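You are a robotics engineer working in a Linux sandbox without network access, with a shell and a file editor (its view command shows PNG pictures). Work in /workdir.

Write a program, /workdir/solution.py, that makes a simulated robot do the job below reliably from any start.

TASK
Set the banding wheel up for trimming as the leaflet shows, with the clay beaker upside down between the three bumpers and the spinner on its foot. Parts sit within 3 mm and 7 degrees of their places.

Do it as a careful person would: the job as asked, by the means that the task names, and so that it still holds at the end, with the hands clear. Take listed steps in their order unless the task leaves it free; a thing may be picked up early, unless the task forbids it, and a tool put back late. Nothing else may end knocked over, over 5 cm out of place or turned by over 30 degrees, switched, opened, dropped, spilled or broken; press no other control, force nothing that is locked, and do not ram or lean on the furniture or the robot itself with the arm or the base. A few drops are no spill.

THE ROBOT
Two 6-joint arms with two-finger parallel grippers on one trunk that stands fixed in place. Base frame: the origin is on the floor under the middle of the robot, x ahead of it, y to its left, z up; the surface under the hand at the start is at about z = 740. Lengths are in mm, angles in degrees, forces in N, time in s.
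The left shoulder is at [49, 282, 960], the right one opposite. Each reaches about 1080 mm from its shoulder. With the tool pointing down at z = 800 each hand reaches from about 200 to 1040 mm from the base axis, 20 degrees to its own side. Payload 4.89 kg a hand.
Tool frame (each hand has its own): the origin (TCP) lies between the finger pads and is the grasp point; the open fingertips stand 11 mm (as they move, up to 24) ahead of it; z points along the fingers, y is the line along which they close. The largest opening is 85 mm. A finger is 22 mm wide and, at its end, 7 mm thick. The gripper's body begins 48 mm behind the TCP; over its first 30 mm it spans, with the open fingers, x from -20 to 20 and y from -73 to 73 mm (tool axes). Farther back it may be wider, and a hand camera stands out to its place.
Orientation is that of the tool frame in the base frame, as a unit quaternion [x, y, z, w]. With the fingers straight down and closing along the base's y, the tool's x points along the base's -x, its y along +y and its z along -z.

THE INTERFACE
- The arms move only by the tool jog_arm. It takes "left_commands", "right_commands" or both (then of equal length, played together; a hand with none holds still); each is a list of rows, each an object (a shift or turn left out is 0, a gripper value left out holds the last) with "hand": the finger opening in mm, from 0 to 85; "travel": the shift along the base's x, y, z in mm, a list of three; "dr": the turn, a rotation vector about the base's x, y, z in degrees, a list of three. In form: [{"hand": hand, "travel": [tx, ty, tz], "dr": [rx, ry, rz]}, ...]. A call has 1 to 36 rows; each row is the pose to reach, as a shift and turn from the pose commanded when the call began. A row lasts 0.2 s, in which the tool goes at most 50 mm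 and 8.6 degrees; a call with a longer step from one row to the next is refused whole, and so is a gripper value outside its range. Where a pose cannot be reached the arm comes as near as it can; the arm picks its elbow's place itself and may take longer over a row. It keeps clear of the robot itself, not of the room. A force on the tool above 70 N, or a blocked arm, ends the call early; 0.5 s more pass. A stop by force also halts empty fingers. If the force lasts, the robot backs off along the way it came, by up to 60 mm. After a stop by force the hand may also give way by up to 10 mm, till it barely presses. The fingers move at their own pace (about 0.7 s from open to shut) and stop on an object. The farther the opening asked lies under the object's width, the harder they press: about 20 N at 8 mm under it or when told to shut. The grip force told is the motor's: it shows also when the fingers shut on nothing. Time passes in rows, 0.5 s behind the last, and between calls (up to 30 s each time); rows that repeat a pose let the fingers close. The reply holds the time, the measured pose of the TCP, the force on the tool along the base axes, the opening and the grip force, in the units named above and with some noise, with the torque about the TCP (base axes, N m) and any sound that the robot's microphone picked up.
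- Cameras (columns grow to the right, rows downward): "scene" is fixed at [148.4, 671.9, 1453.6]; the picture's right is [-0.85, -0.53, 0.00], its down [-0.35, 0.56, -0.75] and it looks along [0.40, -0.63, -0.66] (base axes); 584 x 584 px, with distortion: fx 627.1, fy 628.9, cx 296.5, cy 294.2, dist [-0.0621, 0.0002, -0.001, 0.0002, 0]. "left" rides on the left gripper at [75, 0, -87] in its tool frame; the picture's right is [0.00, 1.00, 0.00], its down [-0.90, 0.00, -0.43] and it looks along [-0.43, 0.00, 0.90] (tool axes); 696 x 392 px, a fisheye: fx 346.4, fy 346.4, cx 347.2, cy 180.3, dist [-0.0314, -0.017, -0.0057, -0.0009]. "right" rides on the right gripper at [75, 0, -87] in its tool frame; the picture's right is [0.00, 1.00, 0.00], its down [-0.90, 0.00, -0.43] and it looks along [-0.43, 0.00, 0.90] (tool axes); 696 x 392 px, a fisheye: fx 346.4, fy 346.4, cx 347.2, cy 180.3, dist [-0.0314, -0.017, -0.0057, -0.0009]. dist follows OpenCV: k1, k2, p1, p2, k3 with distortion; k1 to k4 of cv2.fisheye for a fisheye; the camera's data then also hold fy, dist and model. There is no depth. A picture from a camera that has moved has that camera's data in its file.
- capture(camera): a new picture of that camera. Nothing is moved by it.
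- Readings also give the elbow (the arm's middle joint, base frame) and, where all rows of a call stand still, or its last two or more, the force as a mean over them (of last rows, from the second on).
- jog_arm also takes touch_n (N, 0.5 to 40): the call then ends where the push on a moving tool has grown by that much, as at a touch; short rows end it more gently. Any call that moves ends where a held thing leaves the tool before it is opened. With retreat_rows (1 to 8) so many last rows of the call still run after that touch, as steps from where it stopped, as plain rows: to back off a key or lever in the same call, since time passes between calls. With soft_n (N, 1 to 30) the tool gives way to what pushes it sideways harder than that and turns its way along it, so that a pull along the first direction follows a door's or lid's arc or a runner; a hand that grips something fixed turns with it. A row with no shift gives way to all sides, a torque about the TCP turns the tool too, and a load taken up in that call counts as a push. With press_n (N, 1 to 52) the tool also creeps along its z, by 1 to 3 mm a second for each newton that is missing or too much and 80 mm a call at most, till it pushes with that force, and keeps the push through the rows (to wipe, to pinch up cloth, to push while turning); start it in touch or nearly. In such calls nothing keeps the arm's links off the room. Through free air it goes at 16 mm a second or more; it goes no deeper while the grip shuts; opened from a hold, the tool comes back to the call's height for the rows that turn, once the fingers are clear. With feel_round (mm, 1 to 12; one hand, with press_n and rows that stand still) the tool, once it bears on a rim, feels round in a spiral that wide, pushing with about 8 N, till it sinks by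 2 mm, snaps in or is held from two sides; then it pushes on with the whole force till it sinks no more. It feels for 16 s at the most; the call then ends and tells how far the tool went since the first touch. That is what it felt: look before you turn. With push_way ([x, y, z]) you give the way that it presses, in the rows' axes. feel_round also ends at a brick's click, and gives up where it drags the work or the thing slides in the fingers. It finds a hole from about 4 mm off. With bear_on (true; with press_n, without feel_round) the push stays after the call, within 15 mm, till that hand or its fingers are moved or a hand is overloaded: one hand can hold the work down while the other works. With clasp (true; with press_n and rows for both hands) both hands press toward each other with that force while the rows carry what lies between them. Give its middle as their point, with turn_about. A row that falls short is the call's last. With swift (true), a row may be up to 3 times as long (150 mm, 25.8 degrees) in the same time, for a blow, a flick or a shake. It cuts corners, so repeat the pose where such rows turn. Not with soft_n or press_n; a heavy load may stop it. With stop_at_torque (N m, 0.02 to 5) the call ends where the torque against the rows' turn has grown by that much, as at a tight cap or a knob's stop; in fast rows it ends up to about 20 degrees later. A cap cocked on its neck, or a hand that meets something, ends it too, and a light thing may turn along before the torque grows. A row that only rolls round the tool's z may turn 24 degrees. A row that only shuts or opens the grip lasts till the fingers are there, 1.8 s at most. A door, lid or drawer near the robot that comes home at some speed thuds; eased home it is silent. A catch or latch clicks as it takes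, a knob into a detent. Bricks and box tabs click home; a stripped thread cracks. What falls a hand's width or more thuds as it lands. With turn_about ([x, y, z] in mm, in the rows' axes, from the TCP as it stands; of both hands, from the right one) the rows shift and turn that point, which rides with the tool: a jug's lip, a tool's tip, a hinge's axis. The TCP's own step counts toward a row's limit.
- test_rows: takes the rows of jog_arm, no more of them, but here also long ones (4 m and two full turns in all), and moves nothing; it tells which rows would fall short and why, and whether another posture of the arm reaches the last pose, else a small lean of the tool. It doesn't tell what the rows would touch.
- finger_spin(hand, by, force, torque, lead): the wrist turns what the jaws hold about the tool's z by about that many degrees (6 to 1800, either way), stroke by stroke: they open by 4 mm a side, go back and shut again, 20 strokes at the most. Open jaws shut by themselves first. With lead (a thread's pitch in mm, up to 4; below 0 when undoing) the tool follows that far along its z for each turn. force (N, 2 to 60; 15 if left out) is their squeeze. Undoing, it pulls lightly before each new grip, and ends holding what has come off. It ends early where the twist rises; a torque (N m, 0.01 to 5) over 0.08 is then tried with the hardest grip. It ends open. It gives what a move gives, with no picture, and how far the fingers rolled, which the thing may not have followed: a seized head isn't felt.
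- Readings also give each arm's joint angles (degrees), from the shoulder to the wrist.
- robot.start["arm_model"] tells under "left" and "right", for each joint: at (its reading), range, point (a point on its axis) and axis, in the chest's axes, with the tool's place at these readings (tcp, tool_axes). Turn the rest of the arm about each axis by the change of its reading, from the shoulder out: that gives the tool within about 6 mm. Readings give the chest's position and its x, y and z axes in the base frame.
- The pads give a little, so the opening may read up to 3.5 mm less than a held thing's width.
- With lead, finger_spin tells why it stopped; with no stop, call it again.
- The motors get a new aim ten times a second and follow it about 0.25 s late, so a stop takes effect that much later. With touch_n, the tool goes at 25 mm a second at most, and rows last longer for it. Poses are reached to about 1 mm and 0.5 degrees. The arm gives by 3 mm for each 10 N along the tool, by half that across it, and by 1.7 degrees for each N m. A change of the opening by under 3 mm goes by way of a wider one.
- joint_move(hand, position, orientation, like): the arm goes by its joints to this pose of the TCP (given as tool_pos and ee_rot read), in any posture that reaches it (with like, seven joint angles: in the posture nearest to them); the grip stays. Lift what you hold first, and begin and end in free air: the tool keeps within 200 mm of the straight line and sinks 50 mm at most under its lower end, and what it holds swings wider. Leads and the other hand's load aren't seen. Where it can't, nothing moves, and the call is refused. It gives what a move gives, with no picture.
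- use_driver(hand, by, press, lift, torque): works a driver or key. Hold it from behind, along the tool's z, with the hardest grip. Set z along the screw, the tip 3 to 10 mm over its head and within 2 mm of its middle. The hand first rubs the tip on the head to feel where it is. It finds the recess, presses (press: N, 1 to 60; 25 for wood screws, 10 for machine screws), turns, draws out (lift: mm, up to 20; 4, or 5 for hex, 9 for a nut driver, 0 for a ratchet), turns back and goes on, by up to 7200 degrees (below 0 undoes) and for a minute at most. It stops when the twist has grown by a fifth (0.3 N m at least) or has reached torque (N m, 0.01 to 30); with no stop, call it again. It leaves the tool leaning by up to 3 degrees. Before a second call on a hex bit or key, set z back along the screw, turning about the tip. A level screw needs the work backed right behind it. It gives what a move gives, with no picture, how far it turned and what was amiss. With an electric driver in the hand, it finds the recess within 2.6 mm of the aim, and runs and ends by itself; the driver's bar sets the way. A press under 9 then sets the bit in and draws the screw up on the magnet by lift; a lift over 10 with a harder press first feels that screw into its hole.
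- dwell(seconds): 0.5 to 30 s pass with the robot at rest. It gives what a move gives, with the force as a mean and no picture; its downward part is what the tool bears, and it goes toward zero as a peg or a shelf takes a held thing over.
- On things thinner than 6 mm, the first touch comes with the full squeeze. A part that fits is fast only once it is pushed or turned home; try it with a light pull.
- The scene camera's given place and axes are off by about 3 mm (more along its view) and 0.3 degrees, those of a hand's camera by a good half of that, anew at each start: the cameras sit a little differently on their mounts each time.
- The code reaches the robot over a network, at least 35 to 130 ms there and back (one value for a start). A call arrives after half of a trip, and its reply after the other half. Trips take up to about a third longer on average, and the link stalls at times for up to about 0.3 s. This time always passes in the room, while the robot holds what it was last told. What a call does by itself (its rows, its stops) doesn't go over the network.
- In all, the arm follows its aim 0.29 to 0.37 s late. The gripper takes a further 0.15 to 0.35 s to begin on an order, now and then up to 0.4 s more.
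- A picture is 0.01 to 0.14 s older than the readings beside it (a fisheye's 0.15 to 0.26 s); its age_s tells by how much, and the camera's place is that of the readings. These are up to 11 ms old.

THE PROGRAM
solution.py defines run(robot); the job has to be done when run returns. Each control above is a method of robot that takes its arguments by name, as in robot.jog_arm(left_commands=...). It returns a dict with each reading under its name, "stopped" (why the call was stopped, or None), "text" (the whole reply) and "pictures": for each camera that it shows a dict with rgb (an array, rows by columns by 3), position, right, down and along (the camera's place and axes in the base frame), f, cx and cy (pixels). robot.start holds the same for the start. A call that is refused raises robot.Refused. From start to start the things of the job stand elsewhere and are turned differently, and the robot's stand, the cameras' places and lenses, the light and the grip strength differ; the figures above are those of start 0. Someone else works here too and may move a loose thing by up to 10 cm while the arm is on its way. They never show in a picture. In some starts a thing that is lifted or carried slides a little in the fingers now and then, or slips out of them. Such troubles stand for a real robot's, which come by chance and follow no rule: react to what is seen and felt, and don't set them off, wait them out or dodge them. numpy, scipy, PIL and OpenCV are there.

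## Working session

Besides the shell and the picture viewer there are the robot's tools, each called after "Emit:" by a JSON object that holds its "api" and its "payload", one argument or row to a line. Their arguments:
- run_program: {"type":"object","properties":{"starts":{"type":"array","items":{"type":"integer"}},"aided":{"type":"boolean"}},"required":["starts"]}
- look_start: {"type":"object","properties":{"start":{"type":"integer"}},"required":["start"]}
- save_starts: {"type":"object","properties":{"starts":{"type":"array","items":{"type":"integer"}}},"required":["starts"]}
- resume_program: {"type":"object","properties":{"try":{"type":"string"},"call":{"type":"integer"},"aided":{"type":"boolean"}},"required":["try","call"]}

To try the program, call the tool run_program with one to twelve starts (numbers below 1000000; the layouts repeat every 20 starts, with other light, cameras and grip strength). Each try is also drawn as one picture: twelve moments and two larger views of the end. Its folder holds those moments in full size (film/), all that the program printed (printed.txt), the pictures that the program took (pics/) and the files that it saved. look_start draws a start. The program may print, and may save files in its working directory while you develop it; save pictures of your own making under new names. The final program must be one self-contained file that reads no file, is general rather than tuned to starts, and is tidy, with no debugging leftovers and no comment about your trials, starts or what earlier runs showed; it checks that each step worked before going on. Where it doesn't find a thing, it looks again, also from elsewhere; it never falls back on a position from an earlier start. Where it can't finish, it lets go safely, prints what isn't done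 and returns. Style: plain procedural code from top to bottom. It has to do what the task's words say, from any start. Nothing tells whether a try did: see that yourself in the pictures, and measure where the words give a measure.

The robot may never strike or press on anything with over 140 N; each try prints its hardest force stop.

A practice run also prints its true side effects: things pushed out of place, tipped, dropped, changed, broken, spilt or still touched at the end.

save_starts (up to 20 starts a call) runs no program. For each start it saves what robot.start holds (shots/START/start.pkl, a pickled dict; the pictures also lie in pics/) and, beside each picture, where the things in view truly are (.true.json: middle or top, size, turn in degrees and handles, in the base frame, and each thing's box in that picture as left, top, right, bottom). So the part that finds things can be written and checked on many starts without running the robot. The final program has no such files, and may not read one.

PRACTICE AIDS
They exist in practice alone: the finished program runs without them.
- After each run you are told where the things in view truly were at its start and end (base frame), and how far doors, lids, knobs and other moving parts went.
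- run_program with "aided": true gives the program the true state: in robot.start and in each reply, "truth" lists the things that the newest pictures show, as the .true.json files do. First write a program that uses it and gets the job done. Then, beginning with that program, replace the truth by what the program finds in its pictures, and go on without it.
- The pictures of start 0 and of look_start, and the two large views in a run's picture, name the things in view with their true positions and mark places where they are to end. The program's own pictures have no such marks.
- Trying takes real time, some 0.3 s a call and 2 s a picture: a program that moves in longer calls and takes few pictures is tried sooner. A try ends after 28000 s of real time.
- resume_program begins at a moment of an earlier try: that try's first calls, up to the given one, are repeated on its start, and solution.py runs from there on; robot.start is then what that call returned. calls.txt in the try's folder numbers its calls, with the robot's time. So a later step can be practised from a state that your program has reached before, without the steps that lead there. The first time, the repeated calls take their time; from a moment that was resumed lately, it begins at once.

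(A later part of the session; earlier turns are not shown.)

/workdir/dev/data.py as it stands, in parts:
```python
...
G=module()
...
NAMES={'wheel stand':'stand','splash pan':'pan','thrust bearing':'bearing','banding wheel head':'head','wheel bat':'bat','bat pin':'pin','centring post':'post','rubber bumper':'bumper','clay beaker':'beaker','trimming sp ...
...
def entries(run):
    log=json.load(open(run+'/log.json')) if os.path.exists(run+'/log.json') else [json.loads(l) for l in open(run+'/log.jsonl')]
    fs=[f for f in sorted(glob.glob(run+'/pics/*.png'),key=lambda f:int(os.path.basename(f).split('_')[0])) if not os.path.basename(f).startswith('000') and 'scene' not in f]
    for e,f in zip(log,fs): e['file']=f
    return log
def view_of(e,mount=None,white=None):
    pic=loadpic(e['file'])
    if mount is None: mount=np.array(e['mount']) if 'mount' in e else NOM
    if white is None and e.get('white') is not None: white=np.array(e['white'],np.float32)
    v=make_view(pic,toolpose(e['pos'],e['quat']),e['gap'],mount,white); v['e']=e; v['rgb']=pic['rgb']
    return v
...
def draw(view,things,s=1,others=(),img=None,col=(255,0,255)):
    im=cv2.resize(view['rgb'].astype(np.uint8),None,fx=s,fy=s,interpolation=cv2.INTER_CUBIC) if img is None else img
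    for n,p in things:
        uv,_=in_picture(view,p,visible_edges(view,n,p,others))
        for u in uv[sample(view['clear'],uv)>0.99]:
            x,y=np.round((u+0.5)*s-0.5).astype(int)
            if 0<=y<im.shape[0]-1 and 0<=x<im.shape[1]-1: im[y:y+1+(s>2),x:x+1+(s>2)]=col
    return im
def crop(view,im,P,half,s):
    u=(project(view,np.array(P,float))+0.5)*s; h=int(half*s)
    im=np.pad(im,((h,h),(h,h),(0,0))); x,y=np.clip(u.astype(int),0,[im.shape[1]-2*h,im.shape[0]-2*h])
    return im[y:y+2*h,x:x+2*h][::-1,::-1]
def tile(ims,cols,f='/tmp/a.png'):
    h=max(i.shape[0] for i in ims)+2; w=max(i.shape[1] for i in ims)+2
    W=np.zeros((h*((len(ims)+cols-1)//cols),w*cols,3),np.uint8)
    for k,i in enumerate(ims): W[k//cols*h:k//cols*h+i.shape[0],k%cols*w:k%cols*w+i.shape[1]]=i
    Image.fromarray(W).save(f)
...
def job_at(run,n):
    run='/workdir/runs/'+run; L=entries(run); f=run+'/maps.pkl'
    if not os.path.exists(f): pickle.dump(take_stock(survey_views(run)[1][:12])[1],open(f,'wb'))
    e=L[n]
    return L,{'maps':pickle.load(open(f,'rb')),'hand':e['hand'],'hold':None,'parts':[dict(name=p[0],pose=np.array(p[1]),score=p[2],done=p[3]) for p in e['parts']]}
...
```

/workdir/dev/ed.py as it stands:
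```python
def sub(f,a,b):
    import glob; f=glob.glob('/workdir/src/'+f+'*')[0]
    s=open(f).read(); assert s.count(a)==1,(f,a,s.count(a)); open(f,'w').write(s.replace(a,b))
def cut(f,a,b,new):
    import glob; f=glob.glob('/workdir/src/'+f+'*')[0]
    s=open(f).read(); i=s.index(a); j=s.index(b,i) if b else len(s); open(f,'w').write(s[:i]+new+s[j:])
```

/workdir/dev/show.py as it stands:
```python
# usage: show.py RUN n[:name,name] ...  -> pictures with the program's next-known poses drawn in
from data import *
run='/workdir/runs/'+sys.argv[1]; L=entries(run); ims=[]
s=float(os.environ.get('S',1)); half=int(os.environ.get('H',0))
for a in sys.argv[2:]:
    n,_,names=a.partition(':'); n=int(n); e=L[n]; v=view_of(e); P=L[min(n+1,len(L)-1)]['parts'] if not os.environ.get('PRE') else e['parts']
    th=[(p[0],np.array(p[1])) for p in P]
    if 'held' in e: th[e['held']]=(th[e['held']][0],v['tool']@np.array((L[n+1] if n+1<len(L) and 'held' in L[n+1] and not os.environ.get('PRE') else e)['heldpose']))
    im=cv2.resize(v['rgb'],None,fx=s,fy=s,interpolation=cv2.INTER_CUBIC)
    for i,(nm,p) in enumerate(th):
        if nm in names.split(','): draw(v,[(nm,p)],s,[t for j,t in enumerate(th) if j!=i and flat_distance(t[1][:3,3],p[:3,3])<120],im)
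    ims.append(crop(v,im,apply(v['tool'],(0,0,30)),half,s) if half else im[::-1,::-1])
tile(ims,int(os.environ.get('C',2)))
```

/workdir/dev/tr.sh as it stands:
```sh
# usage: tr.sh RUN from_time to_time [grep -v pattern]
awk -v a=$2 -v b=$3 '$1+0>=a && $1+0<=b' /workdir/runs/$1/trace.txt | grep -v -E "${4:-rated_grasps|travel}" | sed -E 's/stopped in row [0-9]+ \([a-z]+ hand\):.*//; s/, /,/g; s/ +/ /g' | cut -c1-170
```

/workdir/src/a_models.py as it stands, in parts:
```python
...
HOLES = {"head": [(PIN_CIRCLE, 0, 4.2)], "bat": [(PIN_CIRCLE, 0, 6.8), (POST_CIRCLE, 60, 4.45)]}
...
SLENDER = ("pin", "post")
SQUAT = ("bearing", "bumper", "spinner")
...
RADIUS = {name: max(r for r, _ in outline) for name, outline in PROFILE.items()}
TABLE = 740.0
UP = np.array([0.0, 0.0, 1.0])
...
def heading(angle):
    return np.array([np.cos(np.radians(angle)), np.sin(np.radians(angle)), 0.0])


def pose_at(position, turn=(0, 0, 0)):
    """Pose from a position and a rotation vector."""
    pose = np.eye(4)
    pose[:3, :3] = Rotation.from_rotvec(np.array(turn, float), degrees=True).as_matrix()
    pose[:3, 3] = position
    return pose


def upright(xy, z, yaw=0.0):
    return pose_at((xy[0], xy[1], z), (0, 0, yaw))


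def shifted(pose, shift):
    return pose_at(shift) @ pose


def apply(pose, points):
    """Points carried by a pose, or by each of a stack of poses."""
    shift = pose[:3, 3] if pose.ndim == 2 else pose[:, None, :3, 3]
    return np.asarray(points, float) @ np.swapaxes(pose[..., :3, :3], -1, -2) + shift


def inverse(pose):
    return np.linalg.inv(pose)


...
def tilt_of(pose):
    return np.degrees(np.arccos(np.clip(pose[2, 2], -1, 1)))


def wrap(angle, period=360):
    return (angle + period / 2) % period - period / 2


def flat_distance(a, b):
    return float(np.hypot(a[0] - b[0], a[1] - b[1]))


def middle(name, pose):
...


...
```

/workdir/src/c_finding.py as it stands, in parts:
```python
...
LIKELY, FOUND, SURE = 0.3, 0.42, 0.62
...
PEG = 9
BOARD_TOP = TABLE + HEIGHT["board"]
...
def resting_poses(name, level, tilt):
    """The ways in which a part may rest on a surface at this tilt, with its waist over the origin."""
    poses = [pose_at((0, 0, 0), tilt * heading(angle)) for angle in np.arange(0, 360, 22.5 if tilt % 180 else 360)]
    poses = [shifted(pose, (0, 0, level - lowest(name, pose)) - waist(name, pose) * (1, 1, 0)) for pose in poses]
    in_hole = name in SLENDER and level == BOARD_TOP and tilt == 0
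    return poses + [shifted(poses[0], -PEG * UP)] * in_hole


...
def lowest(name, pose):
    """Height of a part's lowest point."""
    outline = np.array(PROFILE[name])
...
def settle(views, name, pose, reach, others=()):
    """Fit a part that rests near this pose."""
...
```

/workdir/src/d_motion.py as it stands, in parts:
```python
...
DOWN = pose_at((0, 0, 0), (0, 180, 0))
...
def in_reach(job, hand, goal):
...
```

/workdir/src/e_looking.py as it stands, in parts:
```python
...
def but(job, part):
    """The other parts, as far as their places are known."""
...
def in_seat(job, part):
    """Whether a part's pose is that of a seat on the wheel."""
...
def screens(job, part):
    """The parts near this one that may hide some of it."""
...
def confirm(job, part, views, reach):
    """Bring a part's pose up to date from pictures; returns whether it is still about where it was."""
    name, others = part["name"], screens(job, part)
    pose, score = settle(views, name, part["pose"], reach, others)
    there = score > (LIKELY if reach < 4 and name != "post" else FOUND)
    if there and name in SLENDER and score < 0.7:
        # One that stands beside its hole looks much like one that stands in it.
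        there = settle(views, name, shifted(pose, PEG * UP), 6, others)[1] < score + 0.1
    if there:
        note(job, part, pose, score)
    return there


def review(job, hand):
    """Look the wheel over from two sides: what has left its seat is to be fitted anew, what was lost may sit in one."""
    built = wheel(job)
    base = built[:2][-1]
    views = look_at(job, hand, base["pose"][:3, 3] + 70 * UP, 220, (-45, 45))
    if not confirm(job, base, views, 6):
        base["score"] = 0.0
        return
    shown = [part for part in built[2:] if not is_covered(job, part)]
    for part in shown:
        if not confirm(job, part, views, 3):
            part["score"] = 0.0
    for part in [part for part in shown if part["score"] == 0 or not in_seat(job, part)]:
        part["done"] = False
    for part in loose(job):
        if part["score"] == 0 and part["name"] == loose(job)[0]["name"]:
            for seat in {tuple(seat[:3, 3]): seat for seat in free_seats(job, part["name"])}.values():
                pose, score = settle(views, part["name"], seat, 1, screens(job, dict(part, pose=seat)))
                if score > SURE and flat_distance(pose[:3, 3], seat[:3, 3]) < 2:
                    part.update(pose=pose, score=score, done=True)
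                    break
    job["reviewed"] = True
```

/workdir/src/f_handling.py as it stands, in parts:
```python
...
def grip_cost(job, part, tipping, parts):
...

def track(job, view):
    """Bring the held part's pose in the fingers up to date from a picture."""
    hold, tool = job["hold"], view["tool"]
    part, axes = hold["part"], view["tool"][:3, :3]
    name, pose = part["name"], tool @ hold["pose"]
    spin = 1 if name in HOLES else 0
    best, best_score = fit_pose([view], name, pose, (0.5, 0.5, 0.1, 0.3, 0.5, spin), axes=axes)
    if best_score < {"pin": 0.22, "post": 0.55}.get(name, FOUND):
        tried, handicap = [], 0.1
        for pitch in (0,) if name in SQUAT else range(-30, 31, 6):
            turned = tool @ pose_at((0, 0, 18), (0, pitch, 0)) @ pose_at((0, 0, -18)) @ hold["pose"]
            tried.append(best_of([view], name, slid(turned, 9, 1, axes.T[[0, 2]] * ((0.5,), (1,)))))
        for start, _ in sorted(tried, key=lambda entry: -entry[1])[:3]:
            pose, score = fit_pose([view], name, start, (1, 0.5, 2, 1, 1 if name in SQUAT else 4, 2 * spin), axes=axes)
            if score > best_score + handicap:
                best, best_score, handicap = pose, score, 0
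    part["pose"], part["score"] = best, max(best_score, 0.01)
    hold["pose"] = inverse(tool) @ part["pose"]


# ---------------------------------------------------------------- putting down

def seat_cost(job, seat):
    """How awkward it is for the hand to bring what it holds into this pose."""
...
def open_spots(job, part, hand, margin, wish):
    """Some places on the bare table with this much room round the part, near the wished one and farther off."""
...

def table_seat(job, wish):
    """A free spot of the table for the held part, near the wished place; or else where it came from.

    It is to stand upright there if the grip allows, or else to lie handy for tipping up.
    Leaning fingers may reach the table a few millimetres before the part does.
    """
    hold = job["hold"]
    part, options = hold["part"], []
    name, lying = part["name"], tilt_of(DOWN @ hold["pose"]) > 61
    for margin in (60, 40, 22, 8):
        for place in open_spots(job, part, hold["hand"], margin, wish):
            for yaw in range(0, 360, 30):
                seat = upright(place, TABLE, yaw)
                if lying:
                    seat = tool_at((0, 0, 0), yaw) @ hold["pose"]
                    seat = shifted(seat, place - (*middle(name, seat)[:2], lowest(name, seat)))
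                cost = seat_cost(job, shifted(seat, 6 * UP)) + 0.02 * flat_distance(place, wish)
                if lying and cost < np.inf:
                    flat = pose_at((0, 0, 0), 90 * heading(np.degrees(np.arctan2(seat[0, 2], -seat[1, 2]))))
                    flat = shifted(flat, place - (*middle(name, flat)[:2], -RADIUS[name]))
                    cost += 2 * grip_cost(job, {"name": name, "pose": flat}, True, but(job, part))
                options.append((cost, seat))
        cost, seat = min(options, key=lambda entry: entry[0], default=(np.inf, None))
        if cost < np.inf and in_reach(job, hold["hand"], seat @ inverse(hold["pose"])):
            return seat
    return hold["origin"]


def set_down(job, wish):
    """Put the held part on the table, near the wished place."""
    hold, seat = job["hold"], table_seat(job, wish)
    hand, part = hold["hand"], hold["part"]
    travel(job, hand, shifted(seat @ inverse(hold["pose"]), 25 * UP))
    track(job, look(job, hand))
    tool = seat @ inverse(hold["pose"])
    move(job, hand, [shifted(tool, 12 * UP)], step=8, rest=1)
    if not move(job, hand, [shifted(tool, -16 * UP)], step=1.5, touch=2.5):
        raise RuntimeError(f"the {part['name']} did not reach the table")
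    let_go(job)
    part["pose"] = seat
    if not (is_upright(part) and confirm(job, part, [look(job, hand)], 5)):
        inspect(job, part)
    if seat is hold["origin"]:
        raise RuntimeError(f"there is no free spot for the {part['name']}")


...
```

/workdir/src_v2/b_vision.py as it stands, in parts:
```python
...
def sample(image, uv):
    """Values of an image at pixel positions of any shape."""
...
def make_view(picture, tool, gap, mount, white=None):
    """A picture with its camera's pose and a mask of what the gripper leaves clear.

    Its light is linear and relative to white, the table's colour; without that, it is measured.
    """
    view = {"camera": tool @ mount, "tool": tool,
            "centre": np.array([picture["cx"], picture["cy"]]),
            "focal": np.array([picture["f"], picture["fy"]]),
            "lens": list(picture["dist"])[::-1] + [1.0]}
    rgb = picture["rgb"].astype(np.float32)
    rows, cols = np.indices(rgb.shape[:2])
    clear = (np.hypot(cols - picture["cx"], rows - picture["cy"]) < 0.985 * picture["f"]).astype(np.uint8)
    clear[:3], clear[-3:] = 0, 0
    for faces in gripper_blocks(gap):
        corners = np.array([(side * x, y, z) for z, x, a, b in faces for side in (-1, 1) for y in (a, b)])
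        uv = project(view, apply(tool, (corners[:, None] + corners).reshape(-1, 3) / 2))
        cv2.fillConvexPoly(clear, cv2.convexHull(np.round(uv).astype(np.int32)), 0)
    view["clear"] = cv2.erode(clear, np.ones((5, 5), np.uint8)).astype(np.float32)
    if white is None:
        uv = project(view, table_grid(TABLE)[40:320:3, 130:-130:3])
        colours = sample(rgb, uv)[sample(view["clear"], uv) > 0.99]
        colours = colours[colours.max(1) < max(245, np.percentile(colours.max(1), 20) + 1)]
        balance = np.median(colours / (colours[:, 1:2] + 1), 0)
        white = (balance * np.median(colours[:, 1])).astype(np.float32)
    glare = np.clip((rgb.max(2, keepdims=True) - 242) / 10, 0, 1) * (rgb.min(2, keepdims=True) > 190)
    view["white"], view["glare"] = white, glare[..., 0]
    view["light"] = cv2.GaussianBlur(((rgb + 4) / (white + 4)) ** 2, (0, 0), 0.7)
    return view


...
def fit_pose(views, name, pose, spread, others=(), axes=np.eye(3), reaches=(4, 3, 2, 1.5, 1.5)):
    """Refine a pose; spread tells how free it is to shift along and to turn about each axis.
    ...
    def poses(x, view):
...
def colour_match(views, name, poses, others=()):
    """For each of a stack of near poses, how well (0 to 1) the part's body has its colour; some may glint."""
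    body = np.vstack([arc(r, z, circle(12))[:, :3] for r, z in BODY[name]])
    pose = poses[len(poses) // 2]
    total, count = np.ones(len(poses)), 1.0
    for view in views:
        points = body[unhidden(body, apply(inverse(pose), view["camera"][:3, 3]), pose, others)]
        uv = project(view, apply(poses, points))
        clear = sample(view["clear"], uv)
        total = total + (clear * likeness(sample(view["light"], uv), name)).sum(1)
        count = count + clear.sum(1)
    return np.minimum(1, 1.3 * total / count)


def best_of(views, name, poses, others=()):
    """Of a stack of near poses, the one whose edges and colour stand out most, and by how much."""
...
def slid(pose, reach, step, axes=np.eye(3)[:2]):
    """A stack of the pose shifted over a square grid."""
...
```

View /tmp/a.png

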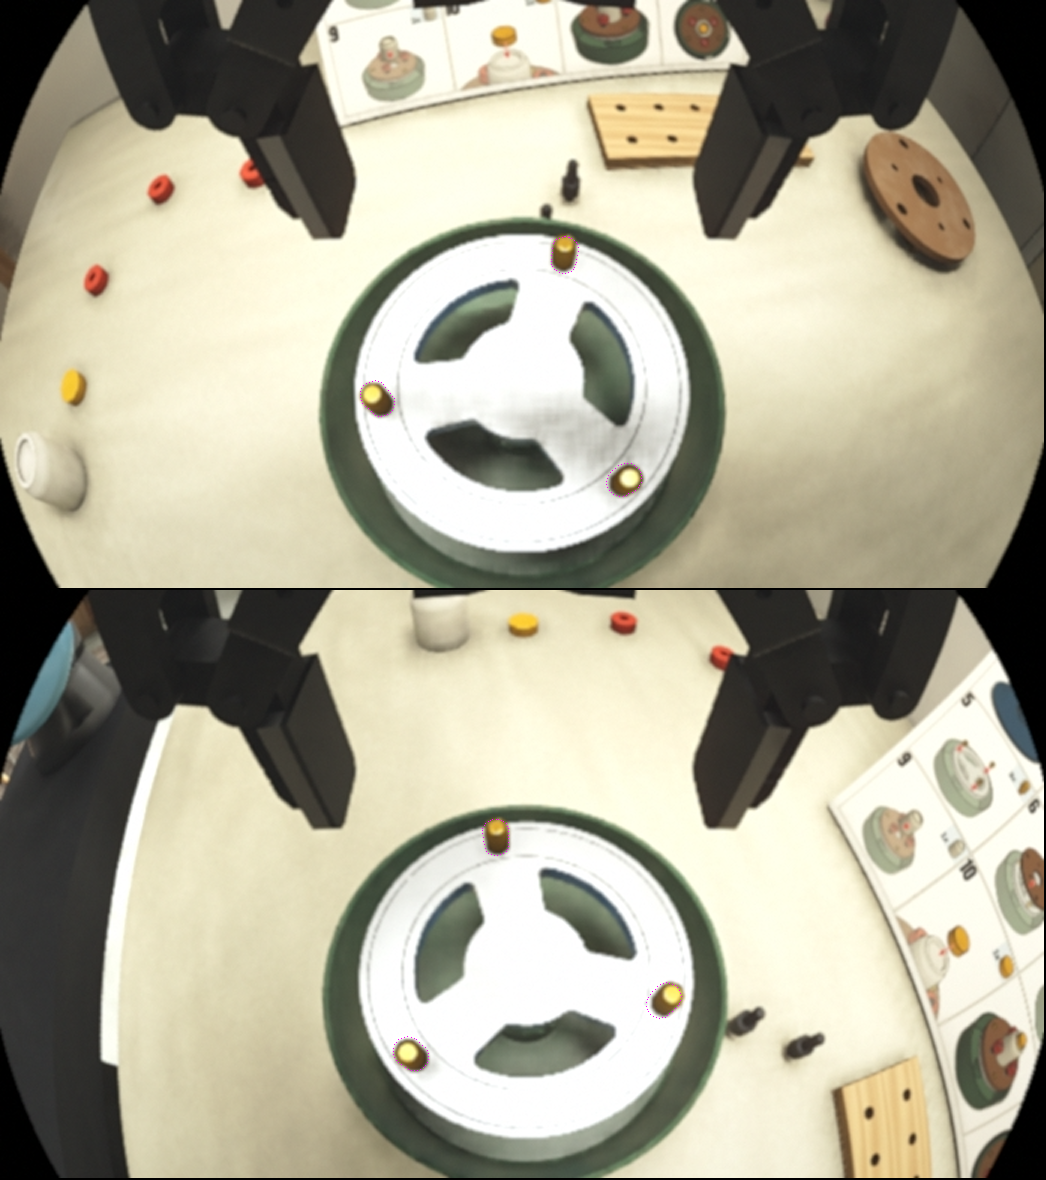

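```bash
cd /workdir/dev; cat findall.sh; cat trk.py; cat > t.py <<'E'
from ed import *
sub('b_','''    view["white"], view["glare"] = white, glare[..., 0]
''','''    view["white"], view["glare"] = white, glare[..., 0]
    view["true colour"] = view["clear"] * np.clip((250 - rgb.max(2)) / 10, 0, 1)
''')
sub('b_','''        clear = sample(view["clear"], uv)
        total = total + (clear * likeness''','''        clear = sample(view["true colour"], uv)
        total = total + (clear * likeness''')
sub('c_','''    in_hole = name in SLENDER and level == BOARD_TOP and tilt == 0
    return poses + [shifted(poses[0], -PEG * UP)] * in_hole
''','''    if name in SLENDER and level == BOARD_TOP and tilt == 0:
        poses.append(shifted(poses[0], -PEG * UP))
    return poses
''')
cut('f_','def table_seat','def set_down','''def rated_spots(job, pose, wish):
    """(cost, pose) for putting the held part down at the tilt of this pose, on the roomiest spots that will do.

    One that is left lying is to lie handy for tipping up.  Leaning fingers may reach the table just before the part.
    """
    hold = job["hold"]
    part, name, rated = hold["part"], hold["part"]["name"], []
    pose = shifted(pose, -np.array([*middle(name, pose)[:2], lowest(name, pose)]))
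    flat = pose_at((0, 0, 0), 90 * tilt_axis(pose))
    flat = shifted(flat, RADIUS[name] * UP - middle(name, flat))
    for margin in (60, 40, 22, 8):
        for place in open_spots(job, part, hold["hand"], margin, wish):
            for yaw in range(0, 360, 30):
                spot_pose = upright(place, TABLE, yaw)
                cost = seat_cost(job, shifted(spot_pose @ pose, 6 * UP)) + 0.02 * flat_distance(place, wish)
                if tilt_of(pose) > 61 and cost < np.inf:
                    cost += 2 * min(99, grip_cost(job, {"name": name, "pose": spot_pose @ flat}, True, but(job, part)))
                rated.append((cost, spot_pose @ pose))
        rated = sorted((entry for entry in rated if entry[0] < np.inf), key=lambda entry: entry[0])
        if rated and rated[0][0] < 150:
            break
    return rated


def table_seat(job, wish):
    """A free spot of the table for the held part, as upright as the grip allows; or else where it came from."""
    hold = job["hold"]
    hanging = DOWN @ hold["pose"]
    tilt = tilt_of(hanging)
    for righting in (tilt, min(tilt, 30), 0) if hold["part"]["name"] in SQUAT and tilt < 75 else (tilt, 0):
        for _, seat in rated_spots(job, pose_at((0, 0, 0), -righting * tilt_axis(hanging)) @ hanging, wish)[:3]:
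            if in_reach(job, hold["hand"], seat @ inverse(hold["pose"])):
                return seat
    return hold["origin"]


''')
sub('a_','''def wrap(angle''','''def tilt_axis(pose):
    """The level axis about which a pose is tilted."""
    return heading(np.degrees(np.arctan2(pose[0, 2], -pose[1, 2])))


def wrap(angle''')
E
python3 t.py; cat > t.py <<'E'
from data import *
import time
L,job=job_at('020_start7',25)
part=job['parts'][L[25]['held']]
job['hold']={'hand':'right','part':part,'pose':np.array(L[26]['heldpose']),'origin':part['pose']}
G['in_reach']=lambda *a:True
t=time.time(); s=table_seat(job,part['pose'][:3,3]); print(s,tilt_of(s),180-tilt_of(s@inverse(job['hold']['pose'])),time.time()-t)
L=entries('/workdir/runs/020_start17'); e=L[49]; job={'parts':[dict(name=p[0],pose=np.array(p[1]),score=p[2],done=p[3]) for p in e['parts']]}
V=[view_of(L[48]),view_of(L[49])]
for p in job['parts']:
    if p['name']=='pin':
        for vs in (V,V[:1],V[1:]):
            pose,s=settle(vs,'pin',p['pose'],3,screens(job,p)); print(pose[:3,3],round(s,2),colour_match(vs,'pin',pose[None],screens(job,p)),settle(vs,'pin',shifted(pose,9*UP),6,screens(job,p))[1])
E
python3 t.py
```

```text
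cd /workdir/dev; export OMP_NUM_THREADS=1; rm -f /tmp/map_*.png; (python3 find.py 0 $1 > /tmp/f0.txt 2>&1 & python3 find.py 1 $1 > /tmp/f1.txt 2>&1; wait); cat /tmp/f0.txt /tmp/f1.txt
python3 -c "
from data import *
tile([np.array(Image.open(f)) for f in sorted(glob.glob('/tmp/map_*.png'),key=lambda f:int(f[9:-4]))],5)"
# usage: trk.py RUNGLOB [names] : re-run track on logged pictures, from the logged prior
from data import *
for r in sorted(glob.glob('/workdir/runs/'+sys.argv[1])):
    for n,e in enumerate(entries(r)):
        if 'held' in e and (len(sys.argv)<3 or e['parts'][e['held']][0] in sys.argv[2]):
            name=e['parts'][e['held']][0]; v=view_of(e); part={'name':name}
            job={'hold':{'part':part,'pose':np.array(e['heldpose'])}}; track(job,v)
            t=min([t for t in e['truth'] if NAMES.get(t['name'])==name] or [None],key=lambda t:np.linalg.norm(middle(name,part['pose'])-t['centre']) if t else 0)
            print(r[-10:],n,name,'s%.2f'%part['score'],'t%.0f'%tilt_of(part['pose']),(middle(name,part['pose'])-t['centre'],t['tilt']) if t else '')
[[   0.55    0.78    0.3   778.22]
 [  -0.77    0.61   -0.18 -438.94]
 [  -0.32   -0.13    0.94  745.24]
 [   0.      0.      0.      1.  ]] 20.15358645603974 30.0 1.1410784721374512
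[456.19  -0.02 825.  ] 0.57 [0.61] 0.2710261453105476
[455.92   0.   825.  ] 0.42 [0.47] 0.5329884133563655
[456.51  -0.11 825.  ] 0.71 [0.8] 0.720146463591162
[565.64   0.02 825.  ] 0.79 [1.] 0.34946500321385554
[564.79   0.14 825.  ] 0.72 [1.] 0.5319148898124695
[565.89   0.08 825.  ] 0.81 [0.91] 0.5691294076473469
[510.65  94.78 825.  ] 0.77 [1.] 0.3308845539105492
[510.34  94.84 825.  ] 0.89 [1.] 0.625790597633705
[511.19  94.32 825.  ] 0.78 [1.] 0.559721052646637
```

```bash
cd /workdir/dev; cat > t.py <<'E'
from ed import *
sub('e_','''6, others)[1] < score + 0.1''','''6, others)[1] < score + 0.2''')
sub('e_','''                pose, score = settle(views, part["name"], seat, 1, screens(job, dict(part, pose=seat)))
                if score > SURE and flat_distance(pose[:3, 3], seat[:3, 3]) < 2:
                    part.update(pose=pose, score=score, done=True)
                    break
''','''                seated = dict(part, pose=seat)
                if confirm(job, seated, views, 4) and in_seat(job, seated):
                    part.update(seated, done=True)
                    break
''')
sub('f_','''    if best_score < {"pin": 0.22, "post": 0.55}.get(name, FOUND):''','''    if best_score < 0.75:''')
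E
python3 t.py; cat > trk.py <<'E'
# usage: trk.py RUNGLOB part : re-run track on logged pictures, from the logged prior; prints only the doubtful ones
from data import *
import collections
S=collections.defaultdict(list)
for r in sorted(glob.glob('/workdir/runs/'+sys.argv[1]))[int(sys.argv[2])::2]:
    if not os.path.exists(r+'/log.jsonl'): continue
    for n,e in enumerate(entries(r)):
        if 'held' in e and e['truth']:
            name=e['parts'][e['held']][0]; v=view_of(e); part={'name':name}
            job={'hold':{'part':part,'pose':np.array(e['heldpose'])}}; track(job,v)
            t=min([t for t in e['truth'] if NAMES.get(t['name'])==name] or [None],key=lambda t:np.linalg.norm(middle(name,part['pose'])-t['centre']) if t else 0)
            if not t: continue
            err=middle(name,part['pose'])-t['centre']; jump=np.abs(job['hold']['pose']-e['heldpose'])[:3,3].max()
            S[name].append(part['score'])
            if np.abs(err).max()>1.5 or abs(tilt_of(part['pose'])-t['tilt'])>3 or jump>2: print(r[-10:],n,name,'s%.2f'%part['score'],'t%.0f'%tilt_of(part['pose']),err,t['tilt'],'jump %.1f'%jump)
print({k:(len(v),round(min(v),2),round(float(np.median(v)),2)) for k,v in S.items()})
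E
export OMP_NUM_THREADS=1; (python3 trk.py '020_*' 0 > /tmp/t0.txt & python3 trk.py '020_*' 1 > /tmp/t1.txt; wait); cat /tmp/t0.txt /tmp/t1.txt | cut -c1-330
```

```text
020_start1 52 pin s0.57 t6 [-2.02 -2.14  4.26] 0 jump 4.2
20_start11 51 pin s0.83 t2 [ 2.15 -0.94 -7.23] 0 jump 6.3
20_start11 57 pin s0.71 t5 [-1.8  -0.08  2.86] 0 jump 3.3
20_start11 62 pin s0.64 t4 [-1.67  0.17  2.66] 1 jump 2.4
20_start11 69 bat s0.82 t0 [ 0.29 -0.28 -0.3 ] 0 jump 2.2
20_start11 110 beaker s0.96 t0 [-0.07 -0.23 -0.4 ] 0 jump 5.2
20_start11 111 beaker s0.97 t0 [ 0.42 -0.72 -0.48] 0 jump 5.1
20_start11 112 beaker s0.96 t0 [ 0.27  0.04 -0.13] 0 jump 5.2
20_start11 113 beaker s0.95 t1 [-0.24 -0.11  0.23] 0 jump 5.1
20_start11 114 beaker s0.96 t1 [ 0.78 -0.43 -0.46] 0 jump 5.0
20_start11 115 beaker s0.92 t0 [-0.42 -0.26  0.76] 0 jump 4.8
20_start13 69 pin s0.59 t1 [ 2.52  0.53 -3.9 ] 0 jump 3.3
020_start5 51 pin s0.64 t5 [ 4.82  0.23 -7.36] 1 jump 6.8
020_start7 25 bearing s0.79 t53 [ 4.13  1.35 -8.52] 49 jump 8.3
020_start7 26 bearing s0.73 t52 [ 4.58  1.91 -8.37] 49 jump 8.4
020_start7 109 bearing s0.73 t49 [ 3.93  2.15 -7.4 ] 47 jump 7.3
020_start7 110 bearing s0.73 t49 [ 3.18  1.55 -7.47] 47 jump 6.7
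{'post': (30, 0.61, 0.71), 'pan': (10, 0.52, 0.79), 'bearing': (33, 0.65, 0.73), 'head': (10, 0.8, 0.85), 'pin': (34, 0.23, 0.61), 'bat': (8, 0.8, 0.9), 'bumper': (26, 0.64, 0.81), 'beaker': (15, 0.74, 0.92), 'spinner': (8, 0.76, 0.94)}
20_start10 34 pin s0.76 t4 [-0.1  -0.13  1.33] 0 jump 2.0
20_start10 35 pin s0.76 t4 [-1.46 -0.98  3.72] 1 jump 3.8
20_start10 45 pin s0.72 t5 [-2.34  0.25  3.05] 0 jump 3.2
20_start12 45 pin s0.55 t27 [ 2.5   0.55 -8.34] 0 jump 7.6
20_start14 53 pin s0.55 t6 [ 3.29  1.94 -8.91] 1 jump 8.7
20_start14 63 pin s0.68 t4 [-1.58 -0.08  2.26] 0 jump 2.6
20_start14 64 pin s0.51 t31 [ 1.89  1.24 -7.76] 0 jump 8.4
20_start19 58 pin s0.85 t1 [ 1.15 -0.64 -5.88] 0 jump 5.3
020_start6 61 pin s0.67 t2 [ 2.55  0.31 -2.79] 0 jump 2.9
020_start6 68 pin s0.71 t6 [-3.76 -0.97  5.99] 1 jump 3.7
020_start8 45 pin s0.46 t15 [ 0.48  0.57 -7.36] 0 jump 7.3
{'pan': (13, 0.49, 0.69), 'bearing': (12, 0.65, 0.8), 'head': (12, 0.78, 0.86), 'pin': (40, 0.2, 0.64), 'bat': (12, 0.81, 0.89), 'post': (42, 0.62, 0.73), 'bumper': (36, 0.71, 0.83), 'beaker': (12, 0.74, 0.92), 'spinner': (12, 0.81, 0.95)}
```

```bash
cd /workdir/dev; cat > t.py <<'E'
from data import *
ims=[]
for r,n in [('020_start1',52),('020_start11',51),('020_start13',69),('020_start5',51),('020_start10',35),('020_start12',45),('020_start14',53),('020_start8',45),('020_start6',68),('020_start19',58)]:
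    e=entries('/workdir/runs/'+r)[n]; v=view_of(e); p=v['tool']@np.array(e['heldpose'])
    q,s=fit_pose([v],'pin',p,(0.5,0.5,0.1,0.3,0.5,0),axes=v['tool'][:3,:3])
    print(r,n,round(s,2),colour_match([v],'pin',q[None]))
    im=draw(v,[('pin',q)],3); ims.append(crop(v,im,apply(v['tool'],(0,0,22)),40,3))
tile(ims,5)
E
python3 t.py
```

```text
020_start1 52 0.42 [0.79]
020_start11 51 0.71 [1.]
020_start13 69 0.48 [0.81]
020_start5 51 0.48 [0.93]
020_start10 35 0.64 [1.]
020_start12 45 0.4 [0.62]
020_start14 53 0.39 [0.61]
020_start8 45 0.36 [0.64]
020_start6 68 0.41 [1.]
020_start19 58 0.55 [1.]
```

View /tmp/a.png

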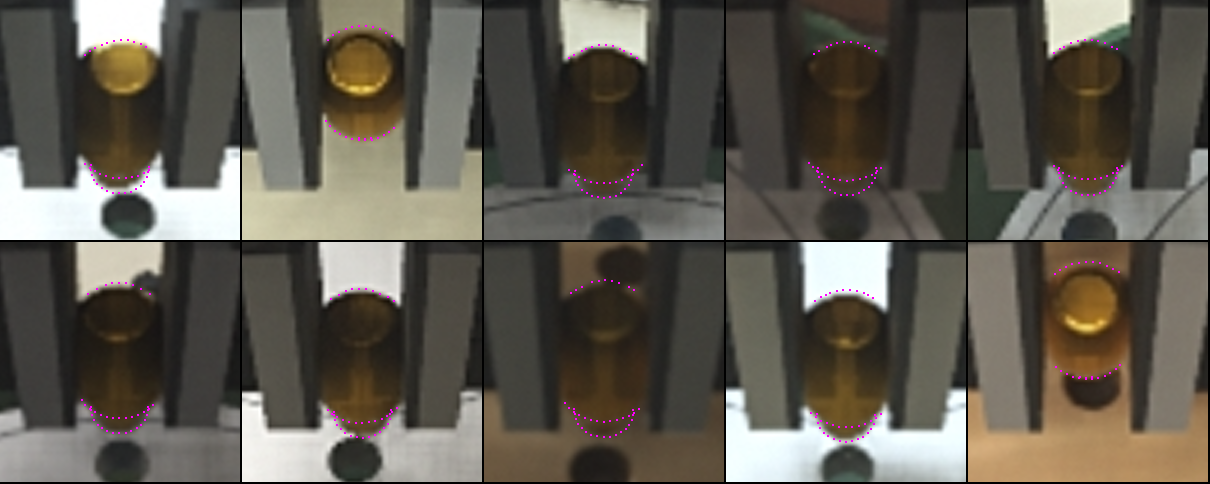

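```bash
cd /workdir/dev; cat > t.py <<'E'
from ed import *
cut('f_','def track(job','# ---------------------------------------------------------------- putting down','''def track(job, view):
    """Bring the held part's pose in the fingers up to date from a picture: it may have slid down, or swung."""
    hold, tool = job["hold"], view["tool"]
    part, axes = hold["part"], view["tool"][:3, :3]
    name, pose = part["name"], tool @ hold["pose"]
    spin = 1 if name in HOLES else 0
    spread = (0.5, 0.5, 0.1, 0.3, 0.5, spin)
    fits = [fit_pose([view], name, pose, spread, axes=axes)]
    for first in (1.5, 6):
        start = best_of([view], name, np.array([shifted(pose, -drop * UP) for drop in first + np.arange(0, 5, 0.5)]))[0]
        fits.append(fit_pose([view], name, start, spread, axes=axes))
    if max(score for _, score in fits) < (0.25 if name == "pin" else 0.55):
        tried = []
        for pitch in (0,) if name in SQUAT else range(-30, 31, 6):
            turned = tool @ pose_at((0, 0, 18), (0, pitch, 0)) @ pose_at((0, 0, -18)) @ hold["pose"]
            tried.append(best_of([view], name, slid(turned, 9, 1, axes.T[[0, 2]] * ((0.5,), (1,)))))
        for start, _ in sorted(tried, key=lambda entry: -entry[1])[:3]:
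            fits.append(fit_pose([view], name, start, (1, 0.5, 2, 1, 1 if name in SQUAT else 4, 2 * spin), axes=axes))
    pose, score = max(fits, key=lambda fit: fit[1] + 0.12 * (fit is fits[0]))
    part["pose"], part["score"], hold["pose"] = pose, max(score, 0.01), inverse(tool) @ pose


''')
E
python3 t.py; export OMP_NUM_THREADS=1; (python3 trk.py '0[12][09]_*' 0 > /tmp/t0.txt & python3 trk.py '0[12][09]_*' 1 > /tmp/t1.txt; wait); cat /tmp/t0.txt /tmp/t1.txt | cut -c1-330 | grep -v "start7 " | head -60
```

```text
19_start14 115 beaker s0.75 t24 [ 1.43 -0.79 -0.54] 25 jump 17.1
19_start16 101 post s0.71 t0 [ 0.94  0.04 -0.72] 0 jump 8.3
19_start16 102 post s0.73 t0 [-0.07  0.3  -0.62] 0 jump 8.8
19_start16 144 bumper s0.45 t0 [ 4.05  1.45 -5.95] 15 jump 4.7
19_start16 145 bumper s0.45 t0 [ 3.54  1.58 -6.55] 15 jump 0.0
19_start16 146 bumper s0.46 t0 [ 3.73  2.18 -5.9 ] 14 jump 0.0
19_start16 147 bumper s0.42 t0 [ 3.42  2.32 -6.39] 14 jump 0.1
19_start16 148 bumper s0.45 t0 [ 4.37  1.58 -6.38] 14 jump 0.1
19_start16 169 bumper s0.59 t0 [ 0.61  1.25 -2.46] 0 jump 1.3
19_start16 170 bumper s0.69 t0 [ 0.83  0.51 -2.61] 0 jump 0.1
19_start16 171 bumper s0.72 t0 [ 1.2   1.22 -2.06] 0 jump 0.1
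19_start16 172 bumper s0.74 t0 [ 0.79  0.45 -2.51] 0 jump 0.1
19_start16 173 bumper s0.68 t0 [ 1.    0.19 -1.76] 0 jump 0.1
19_start16 197 bumper s0.85 t0 [ 0.23  0.04 -0.88] 1 jump 3.1
19_start16 245 bumper s0.81 t1 [ 0.66  0.88 -2.08] 0 jump 0.1
20_start11 69 bat s0.82 t0 [ 0.29 -0.28 -0.3 ] 0 jump 2.2
20_start11 110 beaker s0.95 t1 [-0.36 -0.07  0.11] 0 jump 4.7
20_start11 111 beaker s0.94 t0 [ 0.12 -0.57 -0.02] 0 jump 4.7
20_start11 112 beaker s0.93 t1 [-0.04  0.21  0.35] 0 jump 4.7
20_start11 113 beaker s0.94 t1 [-0.51  0.02  0.62] 0 jump 4.7
20_start11 114 beaker s0.95 t1 [ 0.53 -0.31 -0.11] 0 jump 4.7
20_start11 115 beaker s0.90 t0 [-0.65 -0.21  1.  ] 0 jump 4.6
{'post': (63, 0.61, 0.72), 'pin': (81, 0.23, 0.61), 'pan': (18, 0.51, 0.7), 'bearing': (101, 0.47, 0.69), 'head': (18, 0.8, 0.85), 'bat': (16, 0.8, 0.9), 'bumper': (117, 0.42, 0.83), 'beaker': (22, 0.74, 0.9), 'spinner': (14, 0.76, 0.94)}
019_start5 34 post s0.61 t58 [ 2.   20.83  7.15] 90 jump 13.9
019_start5 35 post s0.73 t32 [ 3.56  6.07 21.31] 180 jump 14.0
019_start5 87 post s0.46 t12 [ 3.84 -1.17  0.48] 180 jump 6.1
019_start5 88 post s0.43 t6 [-0.75 -0.25 -0.67] 180 jump 6.9
019_start5 89 post s0.48 t12 [ 3.69  1.94 -0.13] 180 jump 5.7
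019_start5 90 post s0.46 t11 [2.8  1.64 1.17] 177 jump 4.9
019_start5 91 post s0.50 t11 [2.2  1.47 2.2 ] 176 jump 4.1
019_start5 92 post s0.49 t11 [2.24 1.73 2.27] 176 jump 4.0
019_start5 93 post s0.50 t11 [3.24 1.3  1.57] 177 jump 4.2
019_start5 111 post s0.46 t31 [ 5.26 -3.    6.02] 180 jump 14.9
019_start5 112 post s0.49 t0 [3.68 7.71 2.33] 148 jump 0.0
019_start5 113 post s0.52 t0 [3.87 8.07 2.54] 148 jump 0.1
019_start5 114 post s0.54 t0 [3.79 8.37 2.15] 148 jump 0.0
019_start5 115 post s0.55 t0 [3.91 7.8  2.71] 148 jump 0.0
019_start5 116 post s0.55 t0 [3.56 8.36 1.85] 148 jump 0.0
019_start5 117 post s0.49 t0 [ 7.07 -4.88  2.48] 148 jump 0.1
20_start19 31 pan s0.80 t1 [ 1.23 -0.71 -2.98] 1 jump 1.4
020_start6 68 pin s0.61 t0 [ 0.1   0.02 -0.2 ] 1 jump 2.5
{'pin': (68, 0.11, 0.57), 'pan': (21, 0.37, 0.69), 'bearing': (20, 0.65, 0.78), 'head': (20, 0.78, 0.86), 'bat': (20, 0.81, 0.89), 'post': (88, 0.43, 0.72), 'bumper': (60, 0.38, 0.82), 'beaker': (20, 0.74, 0.9), 'spinner': (20, 0.77, 0.95)}
```

```bash
cd /workdir; for s in 6 11 13 5; do echo "--- $s"; grep -B1 -A7 -E '!!' <(bash dev/tr.sh 020_start$s 0 900 "rated|travel|move:|align|recover|review|stand@") | cut -c1-120 | head -34; done
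```

```text
--- 6
 139.3 insert 
 141.6 !! move RuntimeError('the pan slipped out of the fingers')
 154.8 search pan@[508.3,-23.7,865.7] t0 s0.00 ERR[-11.7,-109.7,97.7] T0
 166.3 spot: #30 True pan@[519.2,85.7,768.3] t0 s0.67 ERR[-0.8,-0.3,0.3] T0
 166.3 inspect pan@[519.2,85.7,768.3] t0 s0.67 ERR[-0.8,-0.3,0.3] T0
 175.1 spot: #32 True pan@[519.6,85.3,768.3] t0 s0.76 ERR[-0.4,-0.7,0.3] T0
 175.1 inspect: True pan@[519.6,85.3,768.3] t0 s0.76 ERR[-0.4,-0.7,0.3] T0
 175.1 search: True pan@[519.6,85.3,768.3] t0 s0.76 ERR[-0.4,-0.7,0.3] T0
 175.1 fit_part ======== pan cpu 48
--
 182.2 confirm: #33 False pan@[519.6,85.3,768.3] t0 s0.76 ERR[-0.4,-0.7,0.3] T0
 182.2 !! pick RuntimeError('the pan is not where it was')
 191.7 search pan@[519.6,85.3,768.3] t0 s0.00 ERR[-0.4,-0.7,0.3] T0
 203.0 spot: #38 True pan@[519.3,85.5,768.3] t0 s0.59 ERR[-0.7,-0.5,0.3] T0
 203.0 inspect pan@[519.3,85.5,768.3] t0 s0.59 ERR[-0.7,-0.5,0.3] T0
 218.0 spot: #40 True pan@[519.7,85.7,768.3] t0 s0.76 ERR[-0.3,-0.3,0.3] T0
 218.0 inspect: True pan@[519.7,85.7,768.3] t0 s0.76 ERR[-0.3,-0.3,0.3] T0
 218.0 search: True pan@[519.7,85.7,768.3] t0 s0.76 ERR[-0.3,-0.3,0.3] T0
 218.0 fit_part ======== pan cpu 57
--
 600.9 confirm: #104 False bumper@[719.8,166.0,748.0] t0 s0.89 ERR[-42.2,-30.0,0.0] T0
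 600.9 !! pick RuntimeError('the bumper is not where it was')
 613.8 confirm: #106 True pan@[509.0,-136.6,788.3] t0 s0.79 ERR[0.0,0.4,0.3] T0
 613.8 confirm: #106 True bat@[509.5,-138.0,839.0] t0 s0.78 ERR[0.5,-0.0,0.0] T0 dyaw-0.0
 613.8 confirm: #106 True post@[478.4,-108.3,856.5] t0 s0.78 ERR[0.4,-0.3,0.5] T0
 613.8 confirm: #106 True post@[499.2,-179.7,856.5] t0 s0.90 ERR[0.2,0.3,0.5] T0
 613.8 confirm: #106 True bumper@[551.3,-126.6,866.0] t0 s0.89 ERR[0.3,0.4,0.0] T0
 613.8 search bumper@[719.8,166.0,748.0] t0 s0.00 ERR[-42.2,-30.0,0.0] T0
 624.1 spot: #109 True bumper@[762.1,196.0,748.0] t0 s0.80 ERR[0.1,-0.0,0.0] T0
--- 11
 170.0 confirm: #28 False bearing@[760.0,-400.7,746.0] t0 s0.75 ERR[55.0,18.3,0.0] T0
 170.0 !! pick RuntimeError('the bearing is not where it was')
 180.6 confirm: #30 True pan@[618.6,-41.7,788.3] t0 s0.71 ERR[-0.4,-0.7,0.3] T0
 180.6 search bearing@[760.0,-400.7,746.0] t0 s0.00 ERR[55.0,18.3,0.0] T0
 192.6 spot: #33 True bearing@[704.3,-419.2,746.0] t0 s0.69 ERR[-0.7,-0.2,0.0] T0
 192.6 inspect bearing@[704.3,-419.2,746.0] t0 s0.69 ERR[-0.7,-0.2,0.0] T0
 208.6 spot: #35 True bearing@[704.1,-419.3,746.0] t0 s0.64 ERR[-0.9,-0.3,0.0] T0
 208.6 inspect: True bearing@[704.1,-419.3,746.0] t0 s0.64 ERR[-0.9,-0.3,0.0] T0
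 208.6 search: True bearing@[704.1,-419.3,746.0] t0 s0.64 ERR[-0.9,-0.3,0.0] T0
--
 744.2 confirm: #114 True bat@[619.4,-40.8,839.0] t0 s0.61 ERR[0.4,0.2,0.0] T0 dyaw-0.4
 753.8 !! insert RuntimeError('the beaker does not go into its seat')
 755.2 set_down 
 764.8 track: #115 beaker@[461.8,78.8,796.6] t0 s0.48 ERR[-1.2,-0.2,5.6] T0 in hand [1.79,-0.82,62.6] axis [-1.3,0.7] ga
 768.2 let_go 
 772.8 confirm: #116 True beaker@[459.0,79.6,773.0] t0 s0.82 ERR[0.0,-0.4,0.0] T0
 782.3 confirm: #118 True pan@[618.5,-40.9,788.3] t0 s0.86 ERR[-0.5,0.1,0.3] T0
 782.3 confirm: #118 True bat@[619.1,-40.8,839.0] t0 s0.65 ERR[0.1,0.2,0.0] T0 dyaw-0.5
 782.3 confirm: #118 True bumper@[617.2,-83.5,866.0] t0 s0.65 ERR[-0.8,-0.5,0.0] T0
--- 13
 210.8 insert 
 214.1 !! move RuntimeError('the bearing slipped out of the fingers')
 227.1 confirm: #38 True pan@[648.2,-40.5,788.3] t0 s0.87 ERR[0.2,-0.5,0.3] T0
 227.1 search bearing@[717.4,-154.3,844.5] t0 s0.00 ERR[-65.6,110.7,83.5] T0
 238.1 spot: #41 True bearing@[783.1,-265.2,761.0] t0 s0.88 ERR[0.1,-0.2,0.0] T0
 238.1 inspect bearing@[783.1,-265.2,761.0] t0 s0.88 ERR[0.1,-0.2,0.0] T0
 247.3 spot: #43 True bearing@[782.8,-264.9,761.0] t0 s0.73 ERR[-0.2,0.1,0.0] T0
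 247.3 inspect: True bearing@[782.8,-264.9,761.0] t0 s0.73 ERR[-0.2,0.1,0.0] T0
 247.3 search: True bearing@[782.8,-264.9,761.0] t0 s0.73 ERR[-0.2,0.1,0.0] T0
--- 5
 146.1 confirm: #23 False pan@[387.6,159.3,767.3] t0 s0.75 ERR[2.6,79.3,-0.7] T0
 146.1 !! pick RuntimeError('the pan is not where it was')
 156.3 search pan@[387.6,159.3,767.3] t0 s0.00 ERR[2.6,79.3,-0.7] T0
 167.2 spot: #28 True pan@[384.6,79.6,768.3] t0 s0.63 ERR[-0.4,-0.4,0.3] T0
 167.2 inspect pan@[384.6,79.6,768.3] t0 s0.63 ERR[-0.4,-0.4,0.3] T0
 177.1 spot: #30 True pan@[384.6,79.6,767.3] t0 s0.82 ERR[-0.4,-0.4,-0.7] T0
 177.1 inspect: True pan@[384.6,79.6,767.3] t0 s0.82 ERR[-0.4,-0.4,-0.7] T0
 177.1 search: True pan@[384.6,79.6,767.3] t0 s0.82 ERR[-0.4,-0.4,-0.7] T0
 177.1 fit_part ======== pan cpu 37
```

```bash
cd /workdir/dev; PRE=1 S=1 C=2 python3 show.py 020_start6 33:pan 41:pan; cat > t.py <<'E'
from data import *
L=entries('/workdir/runs/020_start6')
for n in (33,41):
    e=L[n]; job={'parts':[dict(name=p[0],pose=np.array(p[1]),score=p[2],done=p[3]) for p in e['parts']]}
    V=[view_of(e)]; p=job['parts'][1]
    for reach in (9,3):
        pose,s=settle(V,'pan',p['pose'],reach,screens(job,p)); print(n,pose[:3,3],round(s,2),colour_match(V,'pan',pose[None],screens(job,p)))
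E
python3 t.py
```

```text
33 [518.59  88.29 740.  ] 0.36 [1.]
33 [520.13  85.24 740.  ] 0.67 [1.]
41 [519.83  85.46 740.  ] 0.65 [1.]
41 [519.83  85.46 740.  ] 0.65 [1.]
```

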